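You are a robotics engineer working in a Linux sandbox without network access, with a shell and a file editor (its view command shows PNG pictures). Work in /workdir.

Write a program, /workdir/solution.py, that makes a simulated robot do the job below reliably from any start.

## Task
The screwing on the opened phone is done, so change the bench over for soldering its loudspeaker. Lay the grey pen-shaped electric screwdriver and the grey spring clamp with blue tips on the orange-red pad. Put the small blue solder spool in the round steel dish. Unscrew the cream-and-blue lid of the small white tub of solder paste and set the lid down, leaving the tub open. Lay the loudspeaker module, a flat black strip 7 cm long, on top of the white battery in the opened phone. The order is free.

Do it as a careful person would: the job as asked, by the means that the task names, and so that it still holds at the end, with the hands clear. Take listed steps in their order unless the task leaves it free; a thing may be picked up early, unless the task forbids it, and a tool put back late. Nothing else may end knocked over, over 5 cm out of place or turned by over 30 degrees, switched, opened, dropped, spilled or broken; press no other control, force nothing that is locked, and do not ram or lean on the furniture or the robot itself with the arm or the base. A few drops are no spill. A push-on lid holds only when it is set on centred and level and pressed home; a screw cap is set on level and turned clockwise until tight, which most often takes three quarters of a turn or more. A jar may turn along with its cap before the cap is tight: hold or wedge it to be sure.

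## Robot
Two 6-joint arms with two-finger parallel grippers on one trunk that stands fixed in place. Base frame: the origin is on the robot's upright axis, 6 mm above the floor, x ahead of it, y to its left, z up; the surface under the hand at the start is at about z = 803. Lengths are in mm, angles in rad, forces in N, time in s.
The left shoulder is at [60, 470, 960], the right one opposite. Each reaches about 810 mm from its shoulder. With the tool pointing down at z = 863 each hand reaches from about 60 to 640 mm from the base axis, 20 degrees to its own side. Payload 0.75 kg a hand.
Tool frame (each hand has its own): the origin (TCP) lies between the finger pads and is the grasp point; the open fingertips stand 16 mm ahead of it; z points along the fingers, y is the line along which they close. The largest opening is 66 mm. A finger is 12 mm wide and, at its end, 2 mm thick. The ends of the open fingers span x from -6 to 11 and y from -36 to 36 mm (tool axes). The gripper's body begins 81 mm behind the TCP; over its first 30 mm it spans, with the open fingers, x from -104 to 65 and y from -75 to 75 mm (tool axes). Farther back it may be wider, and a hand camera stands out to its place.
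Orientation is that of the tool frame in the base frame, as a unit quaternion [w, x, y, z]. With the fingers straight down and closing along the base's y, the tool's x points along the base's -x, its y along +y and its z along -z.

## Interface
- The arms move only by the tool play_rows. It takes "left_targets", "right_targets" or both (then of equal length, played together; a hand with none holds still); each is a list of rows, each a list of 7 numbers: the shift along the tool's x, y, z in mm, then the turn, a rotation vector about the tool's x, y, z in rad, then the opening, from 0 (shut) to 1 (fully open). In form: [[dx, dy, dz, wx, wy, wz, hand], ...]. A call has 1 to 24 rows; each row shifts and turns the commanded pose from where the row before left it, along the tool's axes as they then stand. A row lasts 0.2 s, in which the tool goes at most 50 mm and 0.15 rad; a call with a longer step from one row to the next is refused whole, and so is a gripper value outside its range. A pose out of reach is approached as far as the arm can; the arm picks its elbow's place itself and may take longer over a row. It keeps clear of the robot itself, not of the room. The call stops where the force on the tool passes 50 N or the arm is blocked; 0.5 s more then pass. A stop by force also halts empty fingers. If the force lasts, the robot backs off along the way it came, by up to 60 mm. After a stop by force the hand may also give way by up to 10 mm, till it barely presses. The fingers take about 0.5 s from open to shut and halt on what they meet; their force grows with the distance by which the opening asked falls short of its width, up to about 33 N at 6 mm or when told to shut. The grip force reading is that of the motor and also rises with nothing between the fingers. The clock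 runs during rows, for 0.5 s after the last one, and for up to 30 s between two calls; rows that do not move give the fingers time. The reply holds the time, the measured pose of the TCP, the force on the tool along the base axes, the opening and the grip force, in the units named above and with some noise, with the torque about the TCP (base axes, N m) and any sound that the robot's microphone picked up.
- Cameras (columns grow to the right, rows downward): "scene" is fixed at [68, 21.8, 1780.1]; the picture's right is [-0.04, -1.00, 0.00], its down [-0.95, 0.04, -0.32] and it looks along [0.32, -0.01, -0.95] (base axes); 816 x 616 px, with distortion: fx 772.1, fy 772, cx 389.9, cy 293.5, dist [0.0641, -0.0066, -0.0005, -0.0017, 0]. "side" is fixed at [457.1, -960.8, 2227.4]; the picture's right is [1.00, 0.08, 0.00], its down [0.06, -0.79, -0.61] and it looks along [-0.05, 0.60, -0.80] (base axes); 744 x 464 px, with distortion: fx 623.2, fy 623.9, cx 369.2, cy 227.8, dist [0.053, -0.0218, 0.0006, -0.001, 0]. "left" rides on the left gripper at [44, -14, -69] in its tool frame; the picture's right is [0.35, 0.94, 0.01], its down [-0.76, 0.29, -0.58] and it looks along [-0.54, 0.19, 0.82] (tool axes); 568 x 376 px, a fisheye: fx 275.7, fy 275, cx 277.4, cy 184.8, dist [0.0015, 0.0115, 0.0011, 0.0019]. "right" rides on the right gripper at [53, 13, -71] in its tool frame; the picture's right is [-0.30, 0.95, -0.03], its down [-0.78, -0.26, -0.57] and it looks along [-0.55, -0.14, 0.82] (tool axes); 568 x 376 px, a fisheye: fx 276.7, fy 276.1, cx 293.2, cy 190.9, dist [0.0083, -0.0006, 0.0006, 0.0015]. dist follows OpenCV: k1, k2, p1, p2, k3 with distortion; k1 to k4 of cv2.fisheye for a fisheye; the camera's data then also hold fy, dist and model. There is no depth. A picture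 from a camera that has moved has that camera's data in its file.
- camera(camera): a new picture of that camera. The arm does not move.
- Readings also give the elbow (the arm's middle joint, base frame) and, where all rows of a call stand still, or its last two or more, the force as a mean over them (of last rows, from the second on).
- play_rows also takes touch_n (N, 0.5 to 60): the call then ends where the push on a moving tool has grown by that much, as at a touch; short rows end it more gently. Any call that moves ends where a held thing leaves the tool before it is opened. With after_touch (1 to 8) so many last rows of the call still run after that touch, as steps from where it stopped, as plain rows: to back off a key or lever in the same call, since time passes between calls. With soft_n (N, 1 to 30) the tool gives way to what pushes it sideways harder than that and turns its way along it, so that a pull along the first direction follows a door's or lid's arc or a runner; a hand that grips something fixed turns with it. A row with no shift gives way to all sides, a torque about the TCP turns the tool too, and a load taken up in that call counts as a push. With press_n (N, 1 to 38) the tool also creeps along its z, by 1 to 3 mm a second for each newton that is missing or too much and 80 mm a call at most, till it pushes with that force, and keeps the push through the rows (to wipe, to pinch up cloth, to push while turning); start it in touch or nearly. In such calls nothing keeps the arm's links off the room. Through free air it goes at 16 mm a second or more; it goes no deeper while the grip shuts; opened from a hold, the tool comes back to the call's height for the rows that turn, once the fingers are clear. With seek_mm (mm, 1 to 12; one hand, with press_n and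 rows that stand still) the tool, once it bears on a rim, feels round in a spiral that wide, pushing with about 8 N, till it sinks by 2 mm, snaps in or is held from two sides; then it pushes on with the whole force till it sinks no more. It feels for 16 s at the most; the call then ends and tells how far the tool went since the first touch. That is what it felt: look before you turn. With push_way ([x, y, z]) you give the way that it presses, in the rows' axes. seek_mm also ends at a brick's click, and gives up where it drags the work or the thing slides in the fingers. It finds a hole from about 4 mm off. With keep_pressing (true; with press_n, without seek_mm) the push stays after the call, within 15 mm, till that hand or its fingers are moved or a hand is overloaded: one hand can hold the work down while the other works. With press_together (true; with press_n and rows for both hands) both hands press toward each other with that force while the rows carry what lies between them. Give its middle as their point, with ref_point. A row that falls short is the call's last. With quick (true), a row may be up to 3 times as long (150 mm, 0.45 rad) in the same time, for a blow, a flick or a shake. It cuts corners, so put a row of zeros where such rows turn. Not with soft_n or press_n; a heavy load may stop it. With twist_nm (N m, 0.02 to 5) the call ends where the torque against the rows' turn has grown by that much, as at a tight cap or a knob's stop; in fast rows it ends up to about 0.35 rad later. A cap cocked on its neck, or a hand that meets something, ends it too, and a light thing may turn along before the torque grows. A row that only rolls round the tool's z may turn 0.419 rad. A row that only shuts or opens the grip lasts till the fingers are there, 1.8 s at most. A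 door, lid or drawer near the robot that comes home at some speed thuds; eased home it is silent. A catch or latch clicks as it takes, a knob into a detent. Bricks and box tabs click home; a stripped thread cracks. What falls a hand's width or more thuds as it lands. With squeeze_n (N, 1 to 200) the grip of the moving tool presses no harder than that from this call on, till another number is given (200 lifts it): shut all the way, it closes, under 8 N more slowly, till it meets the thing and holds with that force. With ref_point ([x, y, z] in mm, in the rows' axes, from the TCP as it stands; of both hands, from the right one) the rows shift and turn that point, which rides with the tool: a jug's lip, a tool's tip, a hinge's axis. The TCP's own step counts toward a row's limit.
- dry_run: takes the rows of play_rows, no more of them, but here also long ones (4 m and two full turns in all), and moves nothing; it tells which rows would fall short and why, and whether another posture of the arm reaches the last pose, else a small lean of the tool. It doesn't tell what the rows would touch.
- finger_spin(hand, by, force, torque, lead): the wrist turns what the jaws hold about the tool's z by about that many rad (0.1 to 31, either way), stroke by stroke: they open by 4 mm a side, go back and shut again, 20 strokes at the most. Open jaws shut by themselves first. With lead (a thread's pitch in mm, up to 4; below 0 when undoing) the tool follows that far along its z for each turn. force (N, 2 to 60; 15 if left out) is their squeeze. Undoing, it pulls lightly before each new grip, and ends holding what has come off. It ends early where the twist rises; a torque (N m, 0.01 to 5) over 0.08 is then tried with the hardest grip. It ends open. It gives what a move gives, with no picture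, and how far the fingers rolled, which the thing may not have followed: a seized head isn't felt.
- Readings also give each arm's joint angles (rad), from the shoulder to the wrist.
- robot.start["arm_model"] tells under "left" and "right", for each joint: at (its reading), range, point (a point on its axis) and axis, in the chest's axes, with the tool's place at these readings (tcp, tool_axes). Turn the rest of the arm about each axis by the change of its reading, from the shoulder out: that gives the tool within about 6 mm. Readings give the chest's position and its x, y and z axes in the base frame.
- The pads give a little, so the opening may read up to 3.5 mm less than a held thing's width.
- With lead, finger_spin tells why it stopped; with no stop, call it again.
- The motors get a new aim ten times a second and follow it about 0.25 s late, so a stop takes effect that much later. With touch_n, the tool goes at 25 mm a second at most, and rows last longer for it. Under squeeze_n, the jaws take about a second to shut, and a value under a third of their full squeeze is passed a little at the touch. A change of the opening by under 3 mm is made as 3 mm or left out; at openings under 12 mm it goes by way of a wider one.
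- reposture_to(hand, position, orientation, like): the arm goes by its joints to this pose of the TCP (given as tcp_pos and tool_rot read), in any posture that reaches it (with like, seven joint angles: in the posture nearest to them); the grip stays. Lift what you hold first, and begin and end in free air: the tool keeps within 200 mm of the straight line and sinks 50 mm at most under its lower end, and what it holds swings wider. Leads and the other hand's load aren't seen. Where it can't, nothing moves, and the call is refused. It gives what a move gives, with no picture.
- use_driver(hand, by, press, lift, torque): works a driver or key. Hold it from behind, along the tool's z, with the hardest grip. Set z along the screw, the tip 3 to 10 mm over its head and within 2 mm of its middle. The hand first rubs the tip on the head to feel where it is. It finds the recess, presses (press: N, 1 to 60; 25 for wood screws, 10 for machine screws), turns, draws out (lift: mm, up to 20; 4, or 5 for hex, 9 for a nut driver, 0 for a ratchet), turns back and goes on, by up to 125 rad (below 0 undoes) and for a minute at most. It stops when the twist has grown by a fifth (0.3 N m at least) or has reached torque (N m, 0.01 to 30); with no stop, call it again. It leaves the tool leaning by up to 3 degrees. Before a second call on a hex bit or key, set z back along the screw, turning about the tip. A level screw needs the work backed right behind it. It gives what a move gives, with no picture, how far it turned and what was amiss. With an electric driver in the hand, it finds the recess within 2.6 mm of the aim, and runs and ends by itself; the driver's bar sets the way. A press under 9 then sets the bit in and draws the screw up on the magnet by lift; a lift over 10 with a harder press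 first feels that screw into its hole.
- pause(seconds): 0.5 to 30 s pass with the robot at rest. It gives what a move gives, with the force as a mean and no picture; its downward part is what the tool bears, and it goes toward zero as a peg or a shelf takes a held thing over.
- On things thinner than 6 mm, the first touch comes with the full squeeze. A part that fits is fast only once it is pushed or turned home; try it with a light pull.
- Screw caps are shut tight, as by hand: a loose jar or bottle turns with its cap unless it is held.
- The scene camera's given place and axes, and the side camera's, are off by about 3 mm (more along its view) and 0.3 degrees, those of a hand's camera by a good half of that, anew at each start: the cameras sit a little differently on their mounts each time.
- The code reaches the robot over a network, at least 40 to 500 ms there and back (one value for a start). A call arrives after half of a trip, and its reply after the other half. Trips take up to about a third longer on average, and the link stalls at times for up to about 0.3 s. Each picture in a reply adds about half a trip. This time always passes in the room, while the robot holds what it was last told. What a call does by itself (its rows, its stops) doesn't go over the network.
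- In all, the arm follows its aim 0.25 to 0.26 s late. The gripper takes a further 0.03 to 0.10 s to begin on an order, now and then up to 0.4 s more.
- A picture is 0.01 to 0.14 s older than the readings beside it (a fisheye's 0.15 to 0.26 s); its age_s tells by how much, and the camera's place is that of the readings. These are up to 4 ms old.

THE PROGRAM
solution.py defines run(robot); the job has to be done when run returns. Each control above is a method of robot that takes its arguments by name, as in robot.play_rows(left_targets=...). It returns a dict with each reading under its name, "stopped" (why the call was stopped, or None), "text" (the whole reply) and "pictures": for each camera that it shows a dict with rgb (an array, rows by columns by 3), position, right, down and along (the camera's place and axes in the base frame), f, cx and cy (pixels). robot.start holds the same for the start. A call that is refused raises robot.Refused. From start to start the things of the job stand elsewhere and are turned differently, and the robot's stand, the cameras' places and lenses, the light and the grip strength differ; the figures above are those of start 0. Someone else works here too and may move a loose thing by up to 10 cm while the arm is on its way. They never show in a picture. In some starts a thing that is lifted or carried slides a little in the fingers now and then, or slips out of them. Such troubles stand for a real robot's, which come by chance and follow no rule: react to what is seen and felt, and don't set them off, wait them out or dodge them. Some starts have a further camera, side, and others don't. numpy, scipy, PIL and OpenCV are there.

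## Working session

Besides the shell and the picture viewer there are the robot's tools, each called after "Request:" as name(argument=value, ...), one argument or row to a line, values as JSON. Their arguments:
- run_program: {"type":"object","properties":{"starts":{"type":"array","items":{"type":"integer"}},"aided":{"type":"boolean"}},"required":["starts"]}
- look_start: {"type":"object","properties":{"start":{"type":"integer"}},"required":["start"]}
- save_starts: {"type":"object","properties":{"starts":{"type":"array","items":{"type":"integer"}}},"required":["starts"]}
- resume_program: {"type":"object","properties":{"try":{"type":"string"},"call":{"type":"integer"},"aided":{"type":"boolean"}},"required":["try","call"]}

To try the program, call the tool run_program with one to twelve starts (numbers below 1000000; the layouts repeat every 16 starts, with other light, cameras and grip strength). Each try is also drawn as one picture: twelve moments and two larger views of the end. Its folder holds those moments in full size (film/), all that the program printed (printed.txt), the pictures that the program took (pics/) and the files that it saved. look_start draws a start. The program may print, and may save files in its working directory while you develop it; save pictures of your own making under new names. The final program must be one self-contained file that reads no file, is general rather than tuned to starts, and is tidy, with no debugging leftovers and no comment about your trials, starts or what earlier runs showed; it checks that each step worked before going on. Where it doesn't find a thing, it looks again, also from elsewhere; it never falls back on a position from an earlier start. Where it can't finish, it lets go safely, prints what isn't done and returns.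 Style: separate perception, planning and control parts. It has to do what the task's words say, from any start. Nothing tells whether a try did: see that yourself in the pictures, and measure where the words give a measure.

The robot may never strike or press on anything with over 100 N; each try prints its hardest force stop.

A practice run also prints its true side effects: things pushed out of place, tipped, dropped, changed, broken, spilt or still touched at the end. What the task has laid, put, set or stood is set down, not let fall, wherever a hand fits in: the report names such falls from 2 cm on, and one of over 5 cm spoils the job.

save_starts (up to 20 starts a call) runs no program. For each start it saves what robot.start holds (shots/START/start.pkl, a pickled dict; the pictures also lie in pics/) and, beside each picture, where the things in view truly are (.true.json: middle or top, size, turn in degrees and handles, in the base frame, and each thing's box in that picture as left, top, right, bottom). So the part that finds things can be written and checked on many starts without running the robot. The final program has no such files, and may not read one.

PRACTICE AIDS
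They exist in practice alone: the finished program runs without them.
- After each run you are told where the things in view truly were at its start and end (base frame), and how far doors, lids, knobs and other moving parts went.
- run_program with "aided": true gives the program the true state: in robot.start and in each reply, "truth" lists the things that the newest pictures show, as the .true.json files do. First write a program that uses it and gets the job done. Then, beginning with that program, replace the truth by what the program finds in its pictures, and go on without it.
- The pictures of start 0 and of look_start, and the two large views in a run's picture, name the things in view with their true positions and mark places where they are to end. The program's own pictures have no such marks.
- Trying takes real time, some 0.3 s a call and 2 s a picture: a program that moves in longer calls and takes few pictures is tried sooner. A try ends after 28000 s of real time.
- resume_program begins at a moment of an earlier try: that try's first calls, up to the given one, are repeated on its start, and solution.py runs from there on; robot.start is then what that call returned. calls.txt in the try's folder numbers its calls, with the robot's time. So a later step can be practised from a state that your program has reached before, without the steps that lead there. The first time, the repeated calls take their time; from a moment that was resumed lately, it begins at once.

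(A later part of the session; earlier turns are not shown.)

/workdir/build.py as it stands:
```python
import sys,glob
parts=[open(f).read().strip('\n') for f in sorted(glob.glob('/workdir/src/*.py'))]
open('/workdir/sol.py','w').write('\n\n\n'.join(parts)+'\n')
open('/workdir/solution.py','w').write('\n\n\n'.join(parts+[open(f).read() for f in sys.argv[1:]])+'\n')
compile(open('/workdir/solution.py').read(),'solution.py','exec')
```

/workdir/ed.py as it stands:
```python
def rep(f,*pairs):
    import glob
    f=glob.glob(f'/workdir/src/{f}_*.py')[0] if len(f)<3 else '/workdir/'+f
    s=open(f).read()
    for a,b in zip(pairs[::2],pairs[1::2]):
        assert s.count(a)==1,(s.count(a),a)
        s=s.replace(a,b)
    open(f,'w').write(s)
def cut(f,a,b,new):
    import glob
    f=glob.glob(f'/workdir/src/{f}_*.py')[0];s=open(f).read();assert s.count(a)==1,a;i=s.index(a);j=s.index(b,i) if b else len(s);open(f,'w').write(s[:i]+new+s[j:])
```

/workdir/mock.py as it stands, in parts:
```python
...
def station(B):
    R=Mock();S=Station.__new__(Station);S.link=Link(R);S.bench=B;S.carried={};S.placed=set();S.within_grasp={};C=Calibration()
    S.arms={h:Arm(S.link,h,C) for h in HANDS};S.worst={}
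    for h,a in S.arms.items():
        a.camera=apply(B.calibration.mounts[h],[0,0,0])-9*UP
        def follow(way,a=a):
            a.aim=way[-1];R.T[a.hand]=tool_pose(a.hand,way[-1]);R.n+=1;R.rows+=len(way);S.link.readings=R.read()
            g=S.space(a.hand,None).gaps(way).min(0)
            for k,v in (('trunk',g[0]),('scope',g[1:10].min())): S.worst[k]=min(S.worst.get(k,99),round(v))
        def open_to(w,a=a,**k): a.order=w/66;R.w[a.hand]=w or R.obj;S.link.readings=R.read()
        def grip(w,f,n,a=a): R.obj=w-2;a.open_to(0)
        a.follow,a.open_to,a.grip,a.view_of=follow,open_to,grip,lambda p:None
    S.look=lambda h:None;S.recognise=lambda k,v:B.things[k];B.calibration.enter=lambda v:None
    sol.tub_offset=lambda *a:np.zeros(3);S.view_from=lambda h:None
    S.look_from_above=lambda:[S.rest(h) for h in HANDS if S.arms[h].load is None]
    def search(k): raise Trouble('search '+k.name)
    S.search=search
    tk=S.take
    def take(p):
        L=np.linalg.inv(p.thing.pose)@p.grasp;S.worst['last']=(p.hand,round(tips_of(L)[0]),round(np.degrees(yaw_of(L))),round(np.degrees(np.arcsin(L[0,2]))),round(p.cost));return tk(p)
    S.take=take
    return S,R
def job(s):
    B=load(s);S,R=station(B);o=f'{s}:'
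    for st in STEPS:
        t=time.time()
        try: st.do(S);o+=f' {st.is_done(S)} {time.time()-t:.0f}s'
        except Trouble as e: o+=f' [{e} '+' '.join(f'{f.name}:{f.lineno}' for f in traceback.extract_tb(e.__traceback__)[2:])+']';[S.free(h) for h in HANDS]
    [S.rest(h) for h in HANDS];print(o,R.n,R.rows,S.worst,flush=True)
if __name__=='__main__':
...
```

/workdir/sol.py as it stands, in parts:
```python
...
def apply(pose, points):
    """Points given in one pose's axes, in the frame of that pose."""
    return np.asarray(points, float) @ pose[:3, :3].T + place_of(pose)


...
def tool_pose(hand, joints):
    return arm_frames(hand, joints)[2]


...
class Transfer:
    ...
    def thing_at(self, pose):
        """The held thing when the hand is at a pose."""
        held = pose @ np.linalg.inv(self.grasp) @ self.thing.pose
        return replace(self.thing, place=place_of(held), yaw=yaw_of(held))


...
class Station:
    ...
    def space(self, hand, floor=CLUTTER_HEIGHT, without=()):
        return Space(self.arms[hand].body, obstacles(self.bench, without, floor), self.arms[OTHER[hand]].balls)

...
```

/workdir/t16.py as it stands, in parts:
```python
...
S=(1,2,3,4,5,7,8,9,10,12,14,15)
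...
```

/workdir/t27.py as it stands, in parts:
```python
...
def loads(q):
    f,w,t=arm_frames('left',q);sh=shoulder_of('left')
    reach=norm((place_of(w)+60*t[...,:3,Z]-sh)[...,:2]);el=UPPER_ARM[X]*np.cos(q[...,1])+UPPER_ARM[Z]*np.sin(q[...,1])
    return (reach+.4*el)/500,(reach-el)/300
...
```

```bash
cd /workdir && export OMP_NUM_THREADS=1 OPENBLAS_NUM_THREADS=1 && python3 - <<'E'
from ed import *
rep('mock.py','''            g=S.space(''','''            if a.hand in S.carried:
                p=S.carried[a.hand];Q=np.array([p.thing_at(x).place for x in tool_pose(a.hand,way)]);n=p.thing.kind.name[:4];o=S.loads.get(n,(999,0,0))
                S.loads[n]=(min(o[0],round(apply(np.linalg.inv(B.front),Q)[:,0].min())),max(o[1],round(Q[:,2].max()-B.height)),o[2]+len(way))
            g=S.space(''','S.worst={}','S.worst={};S.loads={}',"print(o,R.n,R.rows,S.worst,flush=True)","print(o.replace(' True',''),R.n,R.rows,*S.worst.values(),' '.join(f'{k}{v}'.replace(' ','') for k,v in S.loads.items()),flush=True)")
E
python3 build.py; time python3 mock.py
```

```text
1: 0s 2s 2s 2s 3s 56 655 19 12 ('left', -18, -1, 4, 76) spoo(79,31,28) scre(121,36,28) clam(50,33,47) tub(51,41,65) lid(43,56,50) open(54,32,16) loud(62,27,29)
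3: 0s 4s 2s 4s 1s 56 670 67 12 ('left', -14, -1, 4, 55) spoo(59,31,31) scre(125,38,26) clam(64,49,47) tub(41,41,85) lid(43,57,51) open(42,32,33) loud(63,27,28)
4: 0s 1s 2s 1s 2s 57 634 57 12 ('right', -18, -1, 4, 54) spoo(49,32,39) scre(123,37,30) clam(60,34,47) tub(52,41,65) lid(48,57,44) open(54,32,16) loud(62,30,27)
2: 0s 3s 2s 2s 3s 56 670 16 8 ('left', -13, 9, 4, 121) spoo(62,30,34) scre(113,34,25) clam(53,37,45) tub(41,41,75) lid(45,57,42) open(44,32,26) loud(47,26,28)
8: 1s 2s 2s 1s 1s 56 648 13 11 ('left', -8, -1, 4, 65) spoo(48,33,41) scre(118,37,30) clam(46,36,48) tub(45,41,65) lid(43,56,44) open(47,32,16) loud(58,27,28)
5: 1s 4s 4s 1s 6s 56 643 79 11 ('left', -15, -1, 4, 67) spoo(12,41,42) scre(119,42,30) clam(58,43,49) tub(47,41,64) lid(47,57,38) open(49,32,15) loud(-20,44,67)
9: 1s 3s 4s 2s 5s 56 672 32 11 ('left', -13, -1, 4, 102) spoo(53,31,37) scre(115,39,27) clam(54,42,52) tub(48,41,65) lid(36,56,55) open(50,32,15) loud(58,25,23)
7: 1s 5s 4s 3s 1s 56 666 14 10 ('left', -16, 9, 4, 99) spoo(51,32,36) scre(109,32,24) clam(52,42,51) tub(24,41,78) lid(43,55,44) open(33,33,28) loud(43,27,32)
10: 0s 1s 4s 2s 2s 56 673 80 11 ('left', -14, -1, 4, 63) spoo(47,32,26) scre(126,37,29) clam(61,48,59) tub(49,41,86) lid(51,57,45) open(51,33,38) loud(64,28,29)
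14: 0s 1s 3s 1s 3s 56 641 18 11 ('left', -17, -1, 4, 79) spoo(42,31,32) scre(116,34,26) clam(49,37,42) tub(43,41,65) lid(42,56,37) open(45,32,16) loud(53,26,28)
12: 1s 2s 2s 1s 1s 57 619 71 12 ('right', -18, -1, 4, 64) spoo(7,41,45) scre(125,37,28) clam(65,35,48) tub(52,41,65) lid(51,57,44) open(54,32,15) loud(63,30,27)
15: 0s 1s 2s 10s 1s 56 690 17 11 ('left', -8, -1, 4, 77) spoo(43,27,28) scre(114,34,27) clam(53,37,43) tub(18,41,89) lid(52,56,63) open(33,37,42) loud(54,26,27)
real	1m20.874s
user	2m23.337s
sys	0m3.270s
```

```bash
cd /workdir && wc -l src/*.py
```

```text
   154 src/a_geometry.py
   116 src/b_views.py
   300 src/c_calibration.py
   252 src/d_things.py
   202 src/dd_bench.py
   152 src/e_space.py
   340 src/f_plans.py
   164 src/g_control.py
   271 src/h_station.py
   187 src/i_job.py
  2138 total
```

```bash
cd /workdir && cat src/h_station.py src/i_job.py
```

```text
# =============================================================================
# Control: both arms at the bench, looking, taking and setting down
# =============================================================================

OTHER = {"left": "right", "right": "left"}
FARTHEST_STRAY = 130.0  # of a thing that has slipped or been moved
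LOOSE_THINGS = (PHONE, DISH, SPOOL, TUB, DRIVER, CLAMP, SPEAKER)


class Station:
    """The two arms and what they know of the bench."""

    def __init__(self, robot):
        self.link, calibration = Link(robot), Calibration()
        self.arms = {hand: Arm(self.link, hand, calibration) for hand in HANDS}
        first_views = [arm.view_of(robot.start["pictures"][hand]) for hand, arm in self.arms.items()]
        for hand, arm in self.arms.items():
            arm.go([rest_pose(hand)], 35)
        self.carried = {}  # by hand, the transfer that it is in the middle of
        self.placed = set()  # the kinds that were last set down by hand
        self.within_grasp = {}  # by kind, the thing as it lay when a hand last had room to grip it
        self.bench = Bench(calibration, self.scene_view(), first_views)

    # Getting about

    def space(self, hand, floor=CLUTTER_HEIGHT, without=()):
        return Space(self.arms[hand].body, obstacles(self.bench, without, floor), self.arms[OTHER[hand]].balls)

    def travel(self, hand, goal, floor=CLUTTER_HEIGHT, without=(), within=8.0):
        arm = self.arms[hand]
        stride = 25 if floor == CLUTTER_HEIGHT else 8
        arm.move(find_route(self.space(hand, floor, without), arm.pose, goal), stride, within)

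    def withdraw(self, hand):
        """Draw an empty hand up from among the things, and open it wide."""
        arm = self.arms[hand]
        rise = hover_rise(self.bench, arm.pose)
        if rise > MARGIN:
            arm.move(way_out(self.space(hand, None, self.bench.things), arm.pose, rise), 10, 5)
        if arm.width < FULL_OPENING - 1:
            arm.open_to(FULL_OPENING)

    def rest(self, hand):
        if norm(place_of(self.arms[hand].pose) - place_of(rest_pose(hand))) > 40:
            self.withdraw(hand)
            self.travel(hand, rest_pose(hand), within=30)

    # Looking

    def scene_view(self):
        view = View.of("scene", self.link.picture("scene"))
        for arm in self.arms.values():
            view.hide_balls(*arm.balls)
        return view

    def look_from_above(self):
        for hand in HANDS:
            if self.arms[hand].load is None:
                self.rest(hand)
        return self.bench.add(self.scene_view())

    def view_from(self, hand):
        arm = self.arms[hand]
        self.link.pause(0.5)
        view = arm.view_of(self.link.picture(hand))
        if arm.load is not None:
            view.hide(apply(np.linalg.inv(self.bench.calibration.mounts[hand]), arm.load[:, :3]))
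        return view

    def look(self, hand):
        return self.bench.add(self.view_from(hand))

    def views_from(self, hand, poses):
        """Views from near each of those poses that the hand can get to."""
        self.withdraw(hand)
        for pose in poses:
            pose = nearest_free(self.space(hand), pose, room=2 * MARGIN)
            if pose is not None:
                try:
                    self.travel(hand, pose, within=10)
                except NoWay:
                    continue
                yield self.look(hand)

    def survey(self):
        """Look at the bench from all sides, which also calibrates the arms, and note where things are."""
        for hand in HANDS:
            self.rest(OTHER[hand])
            if len(list(self.views_from(hand, survey_poses(self.bench, hand)))) < 2:
                raise Trouble(f"the {hand} hand has no room to look at the bench")
        self.look_from_above()
        for kind in LOOSE_THINGS:
            self.bench.locate(kind, self.bench.views, least=0.4)

    def search(self, kind):
        """Look for a thing that is not where it was expected: from above, then with each free hand."""
        bench, last = self.bench, self.bench.last_places.get(kind)
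        area = BENCH_AREA if last is None else around(last, FARTHEST_STRAY)
        bench.things.pop(kind, None)
        views = [self.look_from_above()]
        guess = bench.locate(kind, views, area, 0.35)
        if guess and guess.score > SURE:
            return guess
        places = [place for place in (guess and guess.place, last) if place is not None]
        for hand in sorted(HANDS, key=lambda each: sum(norm(shoulder_of(each) - place) for place in places)):
            if self.arms[hand].load is None:
                near = (itertools.islice(self.views_from(hand, viewing_poses(bench, place)), 2) for place in places)
                for view in itertools.chain(*near, self.views_from(hand, survey_poses(bench, hand)[:3])):
                    views.append(view)
                    if bench.locate(kind, [view], area, SURE):
                        return bench.things[kind]
                self.rest(hand)
        bench.things.pop(kind, None)
        if not bench.locate(kind, views, least=0.4):
            raise Trouble(f"the {kind.name} was not found")
        return bench.things[kind]

    def recognise(self, kind, view):
        """A thing as a new view shows it, where it was or within reach of there; or None."""
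        place = self.bench.things[kind].place
        return (self.bench.locate(kind, [view], around(place, 14), 0.4)
                or self.bench.locate(kind, [view], around(place, FARTHEST_STRAY)))

    def confirm(self, kind, hand):
        """See where a thing has come to lie that a hand has just left."""
        return self.recognise(kind, self.look(hand)) or self.search(kind)

    # Taking and setting down

    def approach(self, kind, goals_for, hands=HANDS, grips=GRIPS):
        """Bring a hand over a thing, and plan its transfer by what the hand sees from there."""
        bench = self.bench
        for _ in range(4):
            thing = bench.things.get(kind) or self.search(kind)
            bodies = [self.arms[hand].body for hand in hands]
            plan = plan_transfer(bench, bodies, thing, grips, *goals_for(bench, thing))
            self.rest(OTHER[plan.hand])
            self.withdraw(plan.hand)
            self.travel(plan.hand, plan.hover)
            seen = self.recognise(kind, self.look(plan.hand))
            if not seen:
                self.search(kind)
            elif is_unmoved(thing, seen):
                return plan_transfer(bench, [self.arms[plan.hand].body], seen, grips, *goals_for(bench, seen), plan.grasp)
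        raise Trouble(f"the {kind.name} is not where it seemed to be")

    def take(self, plan):
        """Grip a thing and lift it. Gives the plan as it fits the grip that was got."""
        arm, thing, grip = self.arms[plan.hand], plan.thing, plan.grip
        arm.open_to(plan.width + grip.spare)
        self.travel(plan.hand, plan.lifted, None, [thing.kind], 2)
        self.placed.discard(thing.kind.usual)
        self.within_grasp[thing.kind] = thing
        if grip.height > 0:
            arm.move([plan.grasp], 6, grip.within, may_touch=True)
        else:
            self.touch_down(plan)
        arm.grip(plan.width, grip.force, thing.kind.name)
        plan = self.note_hold(plan.as_gripped(arm.pose))
        arm.move([plan.lifted], 6, 4)
        self.check_hold(plan)
        return plan

    def touch_down(self, plan):
        """Lower the open fingers to the ground; again and narrower, if one comes to stand on something."""
        arm = self.arms[plan.hand]
        for spare in plan.grip.spare * np.array([0.5, 0, 0]):
            arm.go([plan.grasp], 6)
            if tips_of(arm.pose)[Z] < plan.thing.place[Z] + 3.5:
                arm.ease()
                return
            arm.move([plan.lifted], 6, 2)
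            arm.open_to(plan.width + spare)
        raise NoRoom(f"the fingers do not get down beside the {plan.thing.kind.name}")

    def note_hold(self, plan):
        self.carried[plan.hand] = plan
        self.arms[plan.hand].load = load_balls(plan.thing, plan.grasp)
        return plan

    def check_hold(self, plan):
        if not self.arms[plan.hand].holds(plan.width):
            raise Trouble(f"the {plan.thing.kind.name} slipped out of the fingers")

    def carry(self, plan, goal):
        """Bring what a hand holds to a pose, no higher than is needed."""
        floor = plan.thing.scale * plan.grip.lift - MARGIN - 3
        self.travel(plan.hand, goal, floor, [plan.thing.kind], 2.5)
        self.check_hold(plan)

    def set_down(self, plan):
        """Lower a thing from over its goal, let go and draw back."""
        arm = self.arms[plan.hand]
        arm.go([shift(-2 * UP) @ plan.release], 5)
        self.check_hold(plan)
        self.let_go(plan.hand)
        self.placed.add(plan.thing.kind.usual)
        self.withdraw(plan.hand)

    def let_go(self, hand):
        plan = self.carried.pop(hand)
        self.bench.note(plan.thing_at(self.arms[hand].pose))
        self.arms[hand].let_go(plan.grip.spare)

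    def check_support(self, plan):
        """Make sure from over the goal that what the thing is to rest on is still there."""
        expected = self.bench.things[plan.grip.support]
        view = self.look(plan.hand)
        seen = self.recognise(expected.kind, view)
        if not (is_unmoved(expected, seen) if seen else seen_share(view, expected) < 0.7):
            self.free(plan.hand)
            self.search(expected.kind)
            raise Trouble(f"the {expected.kind.name} is not where it was")

    def drag_out(self, kind):
        """Press shut fingers on a flat thing, and slide it to where there is more room to grip it."""
        plan = self.approach(kind, partial(drag_goals, self.within_grasp.get(kind)), grips=TOUCHES)
        arm = self.arms[plan.hand]
        arm.open_to(0, squeeze_n=plan.grip.force)
        self.travel(plan.hand, plan.lifted, None, [kind], 2)
        arm.move([plan.grasp], 6, plan.grip.within, may_touch=True)
        arm.go([plan.release], 3)
        self.bench.note(plan.thing_at(plan.release))
        self.withdraw(plan.hand)
        self.confirm(kind, plan.hand)

    def transfer(self, kind, goals_for):
        """Bring a thing to one of its goals, and see where it has come to lie."""
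        support = GRIPS[kind].support
        if support and support not in self.bench.things:
            self.search(support)
        try:
            plan = self.take(self.approach(kind, goals_for))
        except NoRoom:
            if kind not in TOUCHES:
                raise
            self.drag_out(kind)
            plan = self.take(self.approach(kind, goals_for))
        self.carry(plan, plan.over)
        if support:
            self.check_support(plan)
        self.set_down(plan)
        self.confirm(kind, plan.hand)

    def free(self, hand):
        """Put back what a hand still holds, or else lower it where it is, and draw the hand up."""
        arm, plan = self.arms[hand], self.carried.get(hand)
        if plan and arm.holds(plan.width):
            with suppress(Trouble):
                self.carry(plan, plan.lifted)
                self.set_down(replace(plan, release=plan.grasp))
        if plan and arm.holds(plan.width):
            place = plan.thing_at(arm.pose).place
            with suppress(Trouble):
                arm.go([shift((self.bench.ground(plan.thing.kind, place) - place[Z]) * UP) @ arm.pose], 4)
        if hand in self.carried:
            self.let_go(hand)
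        elif arm.order == 0:
            arm.let_go(8)
        self.withdraw(hand)

    def review(self):
        """With both hands clear, see whether things still lie where they were left."""
        view = self.look_from_above()
        for kind, thing in list(self.bench.things.items()):
            if kind not in (PAD, MICROSCOPE) and seen_share(view, thing) > 0.9:
                if self.bench.locate(kind, [view], around(thing.place, 14), 0.25):
                    self.bench.note(thing)
                else:
                    with suppress(Trouble):
                        self.search(kind)
# =============================================================================
# The job
# =============================================================================

THREAD_LEAD = 0.4  # mm for each rad
LID_CLEAR = 14.0  # so far along the tub's axis a lid or the fingers are clear of its rim
PULL = 8.0  # so far the hand tries to lift the lid after a stroke
MOST_TURNS = 4
ROUNDS, ATTEMPTS = 2, 3


class TubOpener:
    """Opens the tub in the air, because on the bench there is no room for a second hand to hold it."""

    def __init__(self, station):
        self.station, (self.left, self.right) = station, station.arms.values()
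        station.look_from_above()
        self.plan = station.approach(TUB, tub_goals, ["left"])
        bodies = [self.left.body, self.right.body]
        self.handover = plan_handover(station.bench, bodies, self.plan.thing)
        self.lid_plan = plan_lid(station.bench, bodies, self.plan, self.handover)
        self.body_width = self.plan.thing.scale * GRIPS[OPEN_TUB].width
        self.holder_pose = self.standby = None  # the right hand's, as it shut and before it came down

    @property
    def held(self):
        """The handover as it stands now that the right hand has the tub."""
        return self.handover.moved(self.holder_pose, self.right.pose)

    def run(self):
        station = self.station
        self.plan = station.take(self.plan)
        station.carry(self.plan, self.handover.lid_pose())
        self.handover = self.handover.moved(self.handover.lid_pose(), self.left.pose)
        try:
            self.hand_over()
            self.unscrew()
            self.set_lid_down()
        finally:
            self.hand_back()
        station.carry(self.plan, self.plan.over)
        station.set_down(self.plan)
        station.confirm(OPEN_TUB, "left")

    def hand_over(self):
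        """Take the tub's body in the right hand."""
        station = self.station
        self.standby = nearest_free(station.space("right"), self.handover.body_pose(70), 90)
        if self.standby is None:
            raise NoWay("the right hand has no way to the tub")
        self.right.open_to(self.body_width + 17)
        station.travel("right", self.standby)
        station.travel("right", self.handover.body_pose(35), 2, [TUB], 2)
        station.check_hold(self.plan)
        self.handover = self.handover.moved(self.handover.lid_pose(), self.left.pose)
        view = station.view_from("right")
        station.bench.calibration.enter(view)
        seen = shift(tub_offset(view, self.handover.frame, self.handover.scale))
        self.right.move([seen @ self.handover.body_pose(back) for back in (22, 0)], 5, 1.5, may_touch=True)
        self.right.grip(self.body_width, 200, "tub")
        self.handover = self.handover.moved(self.handover.lid_pose(), self.left.pose)
        self.holder_pose = self.right.pose

    def unscrew(self):
        """Turn the lid stroke by stroke, and try it with a light pull after each, until it comes off."""
        first, last = self.handover.stroke
        yaws, yaw = np.linspace(first, last, int((last - first) / 0.1) + 2), HOLDING_YAW
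        for turned in np.arange(0, MOST_TURNS * 2 * np.pi, last - first):
            rises = THREAD_LEAD * (min(turned, np.pi) + yaws - first)
            self.left.let_go(8)
            self.left.move([self.held.lid_pose(each, rises[0] + PULL) for each in (yaw, first)], 3, 2)
            self.left.move([self.held.lid_pose(first, rises[0])], 3, 2, may_touch=True)
            self.left.grip(self.plan.width, 200, "lid")
            turning = self.held.moved(self.held.lid_pose(first, rises[0]), shift(self.left.trim) @ self.left.pose)
            self.left.follow(joints_for("left", turning.lid_pose(yaws, rises)[1:]))
            seated, yaw = self.lid_height(), last
            self.left.go([turning.lid_pose(last, rises[-1] + PULL)], 2)
            if not (self.right.holds(self.body_width) and self.left.holds(self.plan.width)):
                raise Trouble("the tub slipped while its lid was turned")
            if self.lid_height() > seated + 0.4 * PULL:
                return
        raise Trouble("the lid does not come off")

    def lid_height(self):
        return (np.linalg.inv(self.held.frame) @ self.left.pose)[Z, 3]

    def set_lid_down(self):
        station, tub = self.station, self.plan.thing
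        deeper = shift(tub.scale * (GRIPS[TUB].height - GRIPS[OPEN_TUB].height) * UP)
        self.plan = replace(self.plan.as_gripped(self.plan.grasp @ deeper), thing=replace(tub, kind=OPEN_TUB))
        del station.bench.things[TUB]
        station.note_hold(self.lid_plan)
        self.left.move([self.held.lid_pose(self.handover.stroke[1], LID_CLEAR)], 3, 3)
        station.carry(self.lid_plan, self.lid_plan.over)
        station.set_down(self.lid_plan)
        if not station.recognise(LID, station.look("left")):
            del station.bench.things[LID]

    def hand_back(self):
        """Take the tub in the left hand again, open or not, and draw the right hand away."""
        station, kind = self.station, self.plan.thing.kind
        if kind is OPEN_TUB:
            station.free("left")
        if self.holder_pose is not None and self.right.holds(self.body_width) and not self.left.holds(self.plan.width):
            self.left.open_to(self.plan.width + 12)
            if kind is TUB:
                self.left.go([self.left.pose @ shift(-PULL * UP)], 3)
            station.travel("left", self.held.lid_pose(rise=LID_CLEAR), 2, [TUB], 2)
            rise = self.handover.scale * (GRIPS[kind].height - GRIPS[TUB].height)
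            self.left.move([self.held.lid_pose(rise=rise)], 4, 2, may_touch=True)
            self.left.grip(self.plan.width, GRIPS[kind].force, kind.name)
        station.note_hold(self.plan)
        if self.standby is not None:
            self.right.open_to(self.body_width + 17)
            if norm(place_of(self.right.pose) - place_of(self.handover.body_pose())) < 25:
                self.right.move([self.right.pose @ shift(-35 * UP)], 6, 4)
            station.travel("right", self.standby, 2, [TUB])
            station.travel("right", rest_pose("right"), within=30)


def open_tub(station):
    """Unscrew the lid if it is still on; else stand tub and lid down properly if one of them has slipped."""
    if not {LID, OPEN_TUB} & {*station.bench.things, *station.placed}:
        TubOpener(station).run()
    for kind, goals_for in ((OPEN_TUB, tub_goals), (LID, lid_goals)):
        if kind not in station.placed:
            station.transfer(kind, goals_for)
        elif kind not in station.bench.things:
            station.search(kind)


def is_tub_open(station):
    return {LID, OPEN_TUB} <= station.placed & {*station.bench.things}


@dataclass
class Step:
    words: str
    do: callable
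    is_done: callable


def laying(words, kind, goals_for, is_there):
    def is_done(station):
        things = station.bench.things
        return (kind in station.placed and kind in things and (GRIPS[kind].support or PAD) in things
                and is_there(station.bench, things[kind]))
    return Step(words, lambda station: station.transfer(kind, goals_for), is_done)


STEPS = (laying("put the solder spool in the dish", SPOOL, dish_goals, is_in_dish),
         laying("lay the screwdriver on the pad", DRIVER, pad_goals, is_on_pad),
         laying("lay the clamp on the pad", CLAMP, pad_goals, is_on_pad),
         Step("open the tub and set its lid down", open_tub, is_tub_open),
         laying("lay the loudspeaker on the battery", SPEAKER, battery_goals, is_on_battery))


def work_through(station, step):
    for _ in range(ATTEMPTS):
        if step.is_done(station):
            return
        try:
            step.do(station)
        except Trouble as trouble:
            print(f"Trying to {step.words}: {trouble}.")
            for hand in HANDS:
                station.free(hand)


def run(robot):
    station = None
    try:
        station = Station(robot)
        station.survey()
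        for _ in range(ROUNDS):
            for step in STEPS:
                work_through(station, step)
            station.review()
            if all(step.is_done(station) for step in STEPS):
                break
    except Trouble as trouble:
        print(f"Cannot go on: {trouble}.")
        for hand in HANDS if station else ():
            with suppress(Trouble):
                station.free(hand)
    undone = [step.words for step in STEPS if not (station and step.is_done(station))]
    print(f"Not done: {'; '.join(undone)}." if undone else "The bench is changed over.")
```

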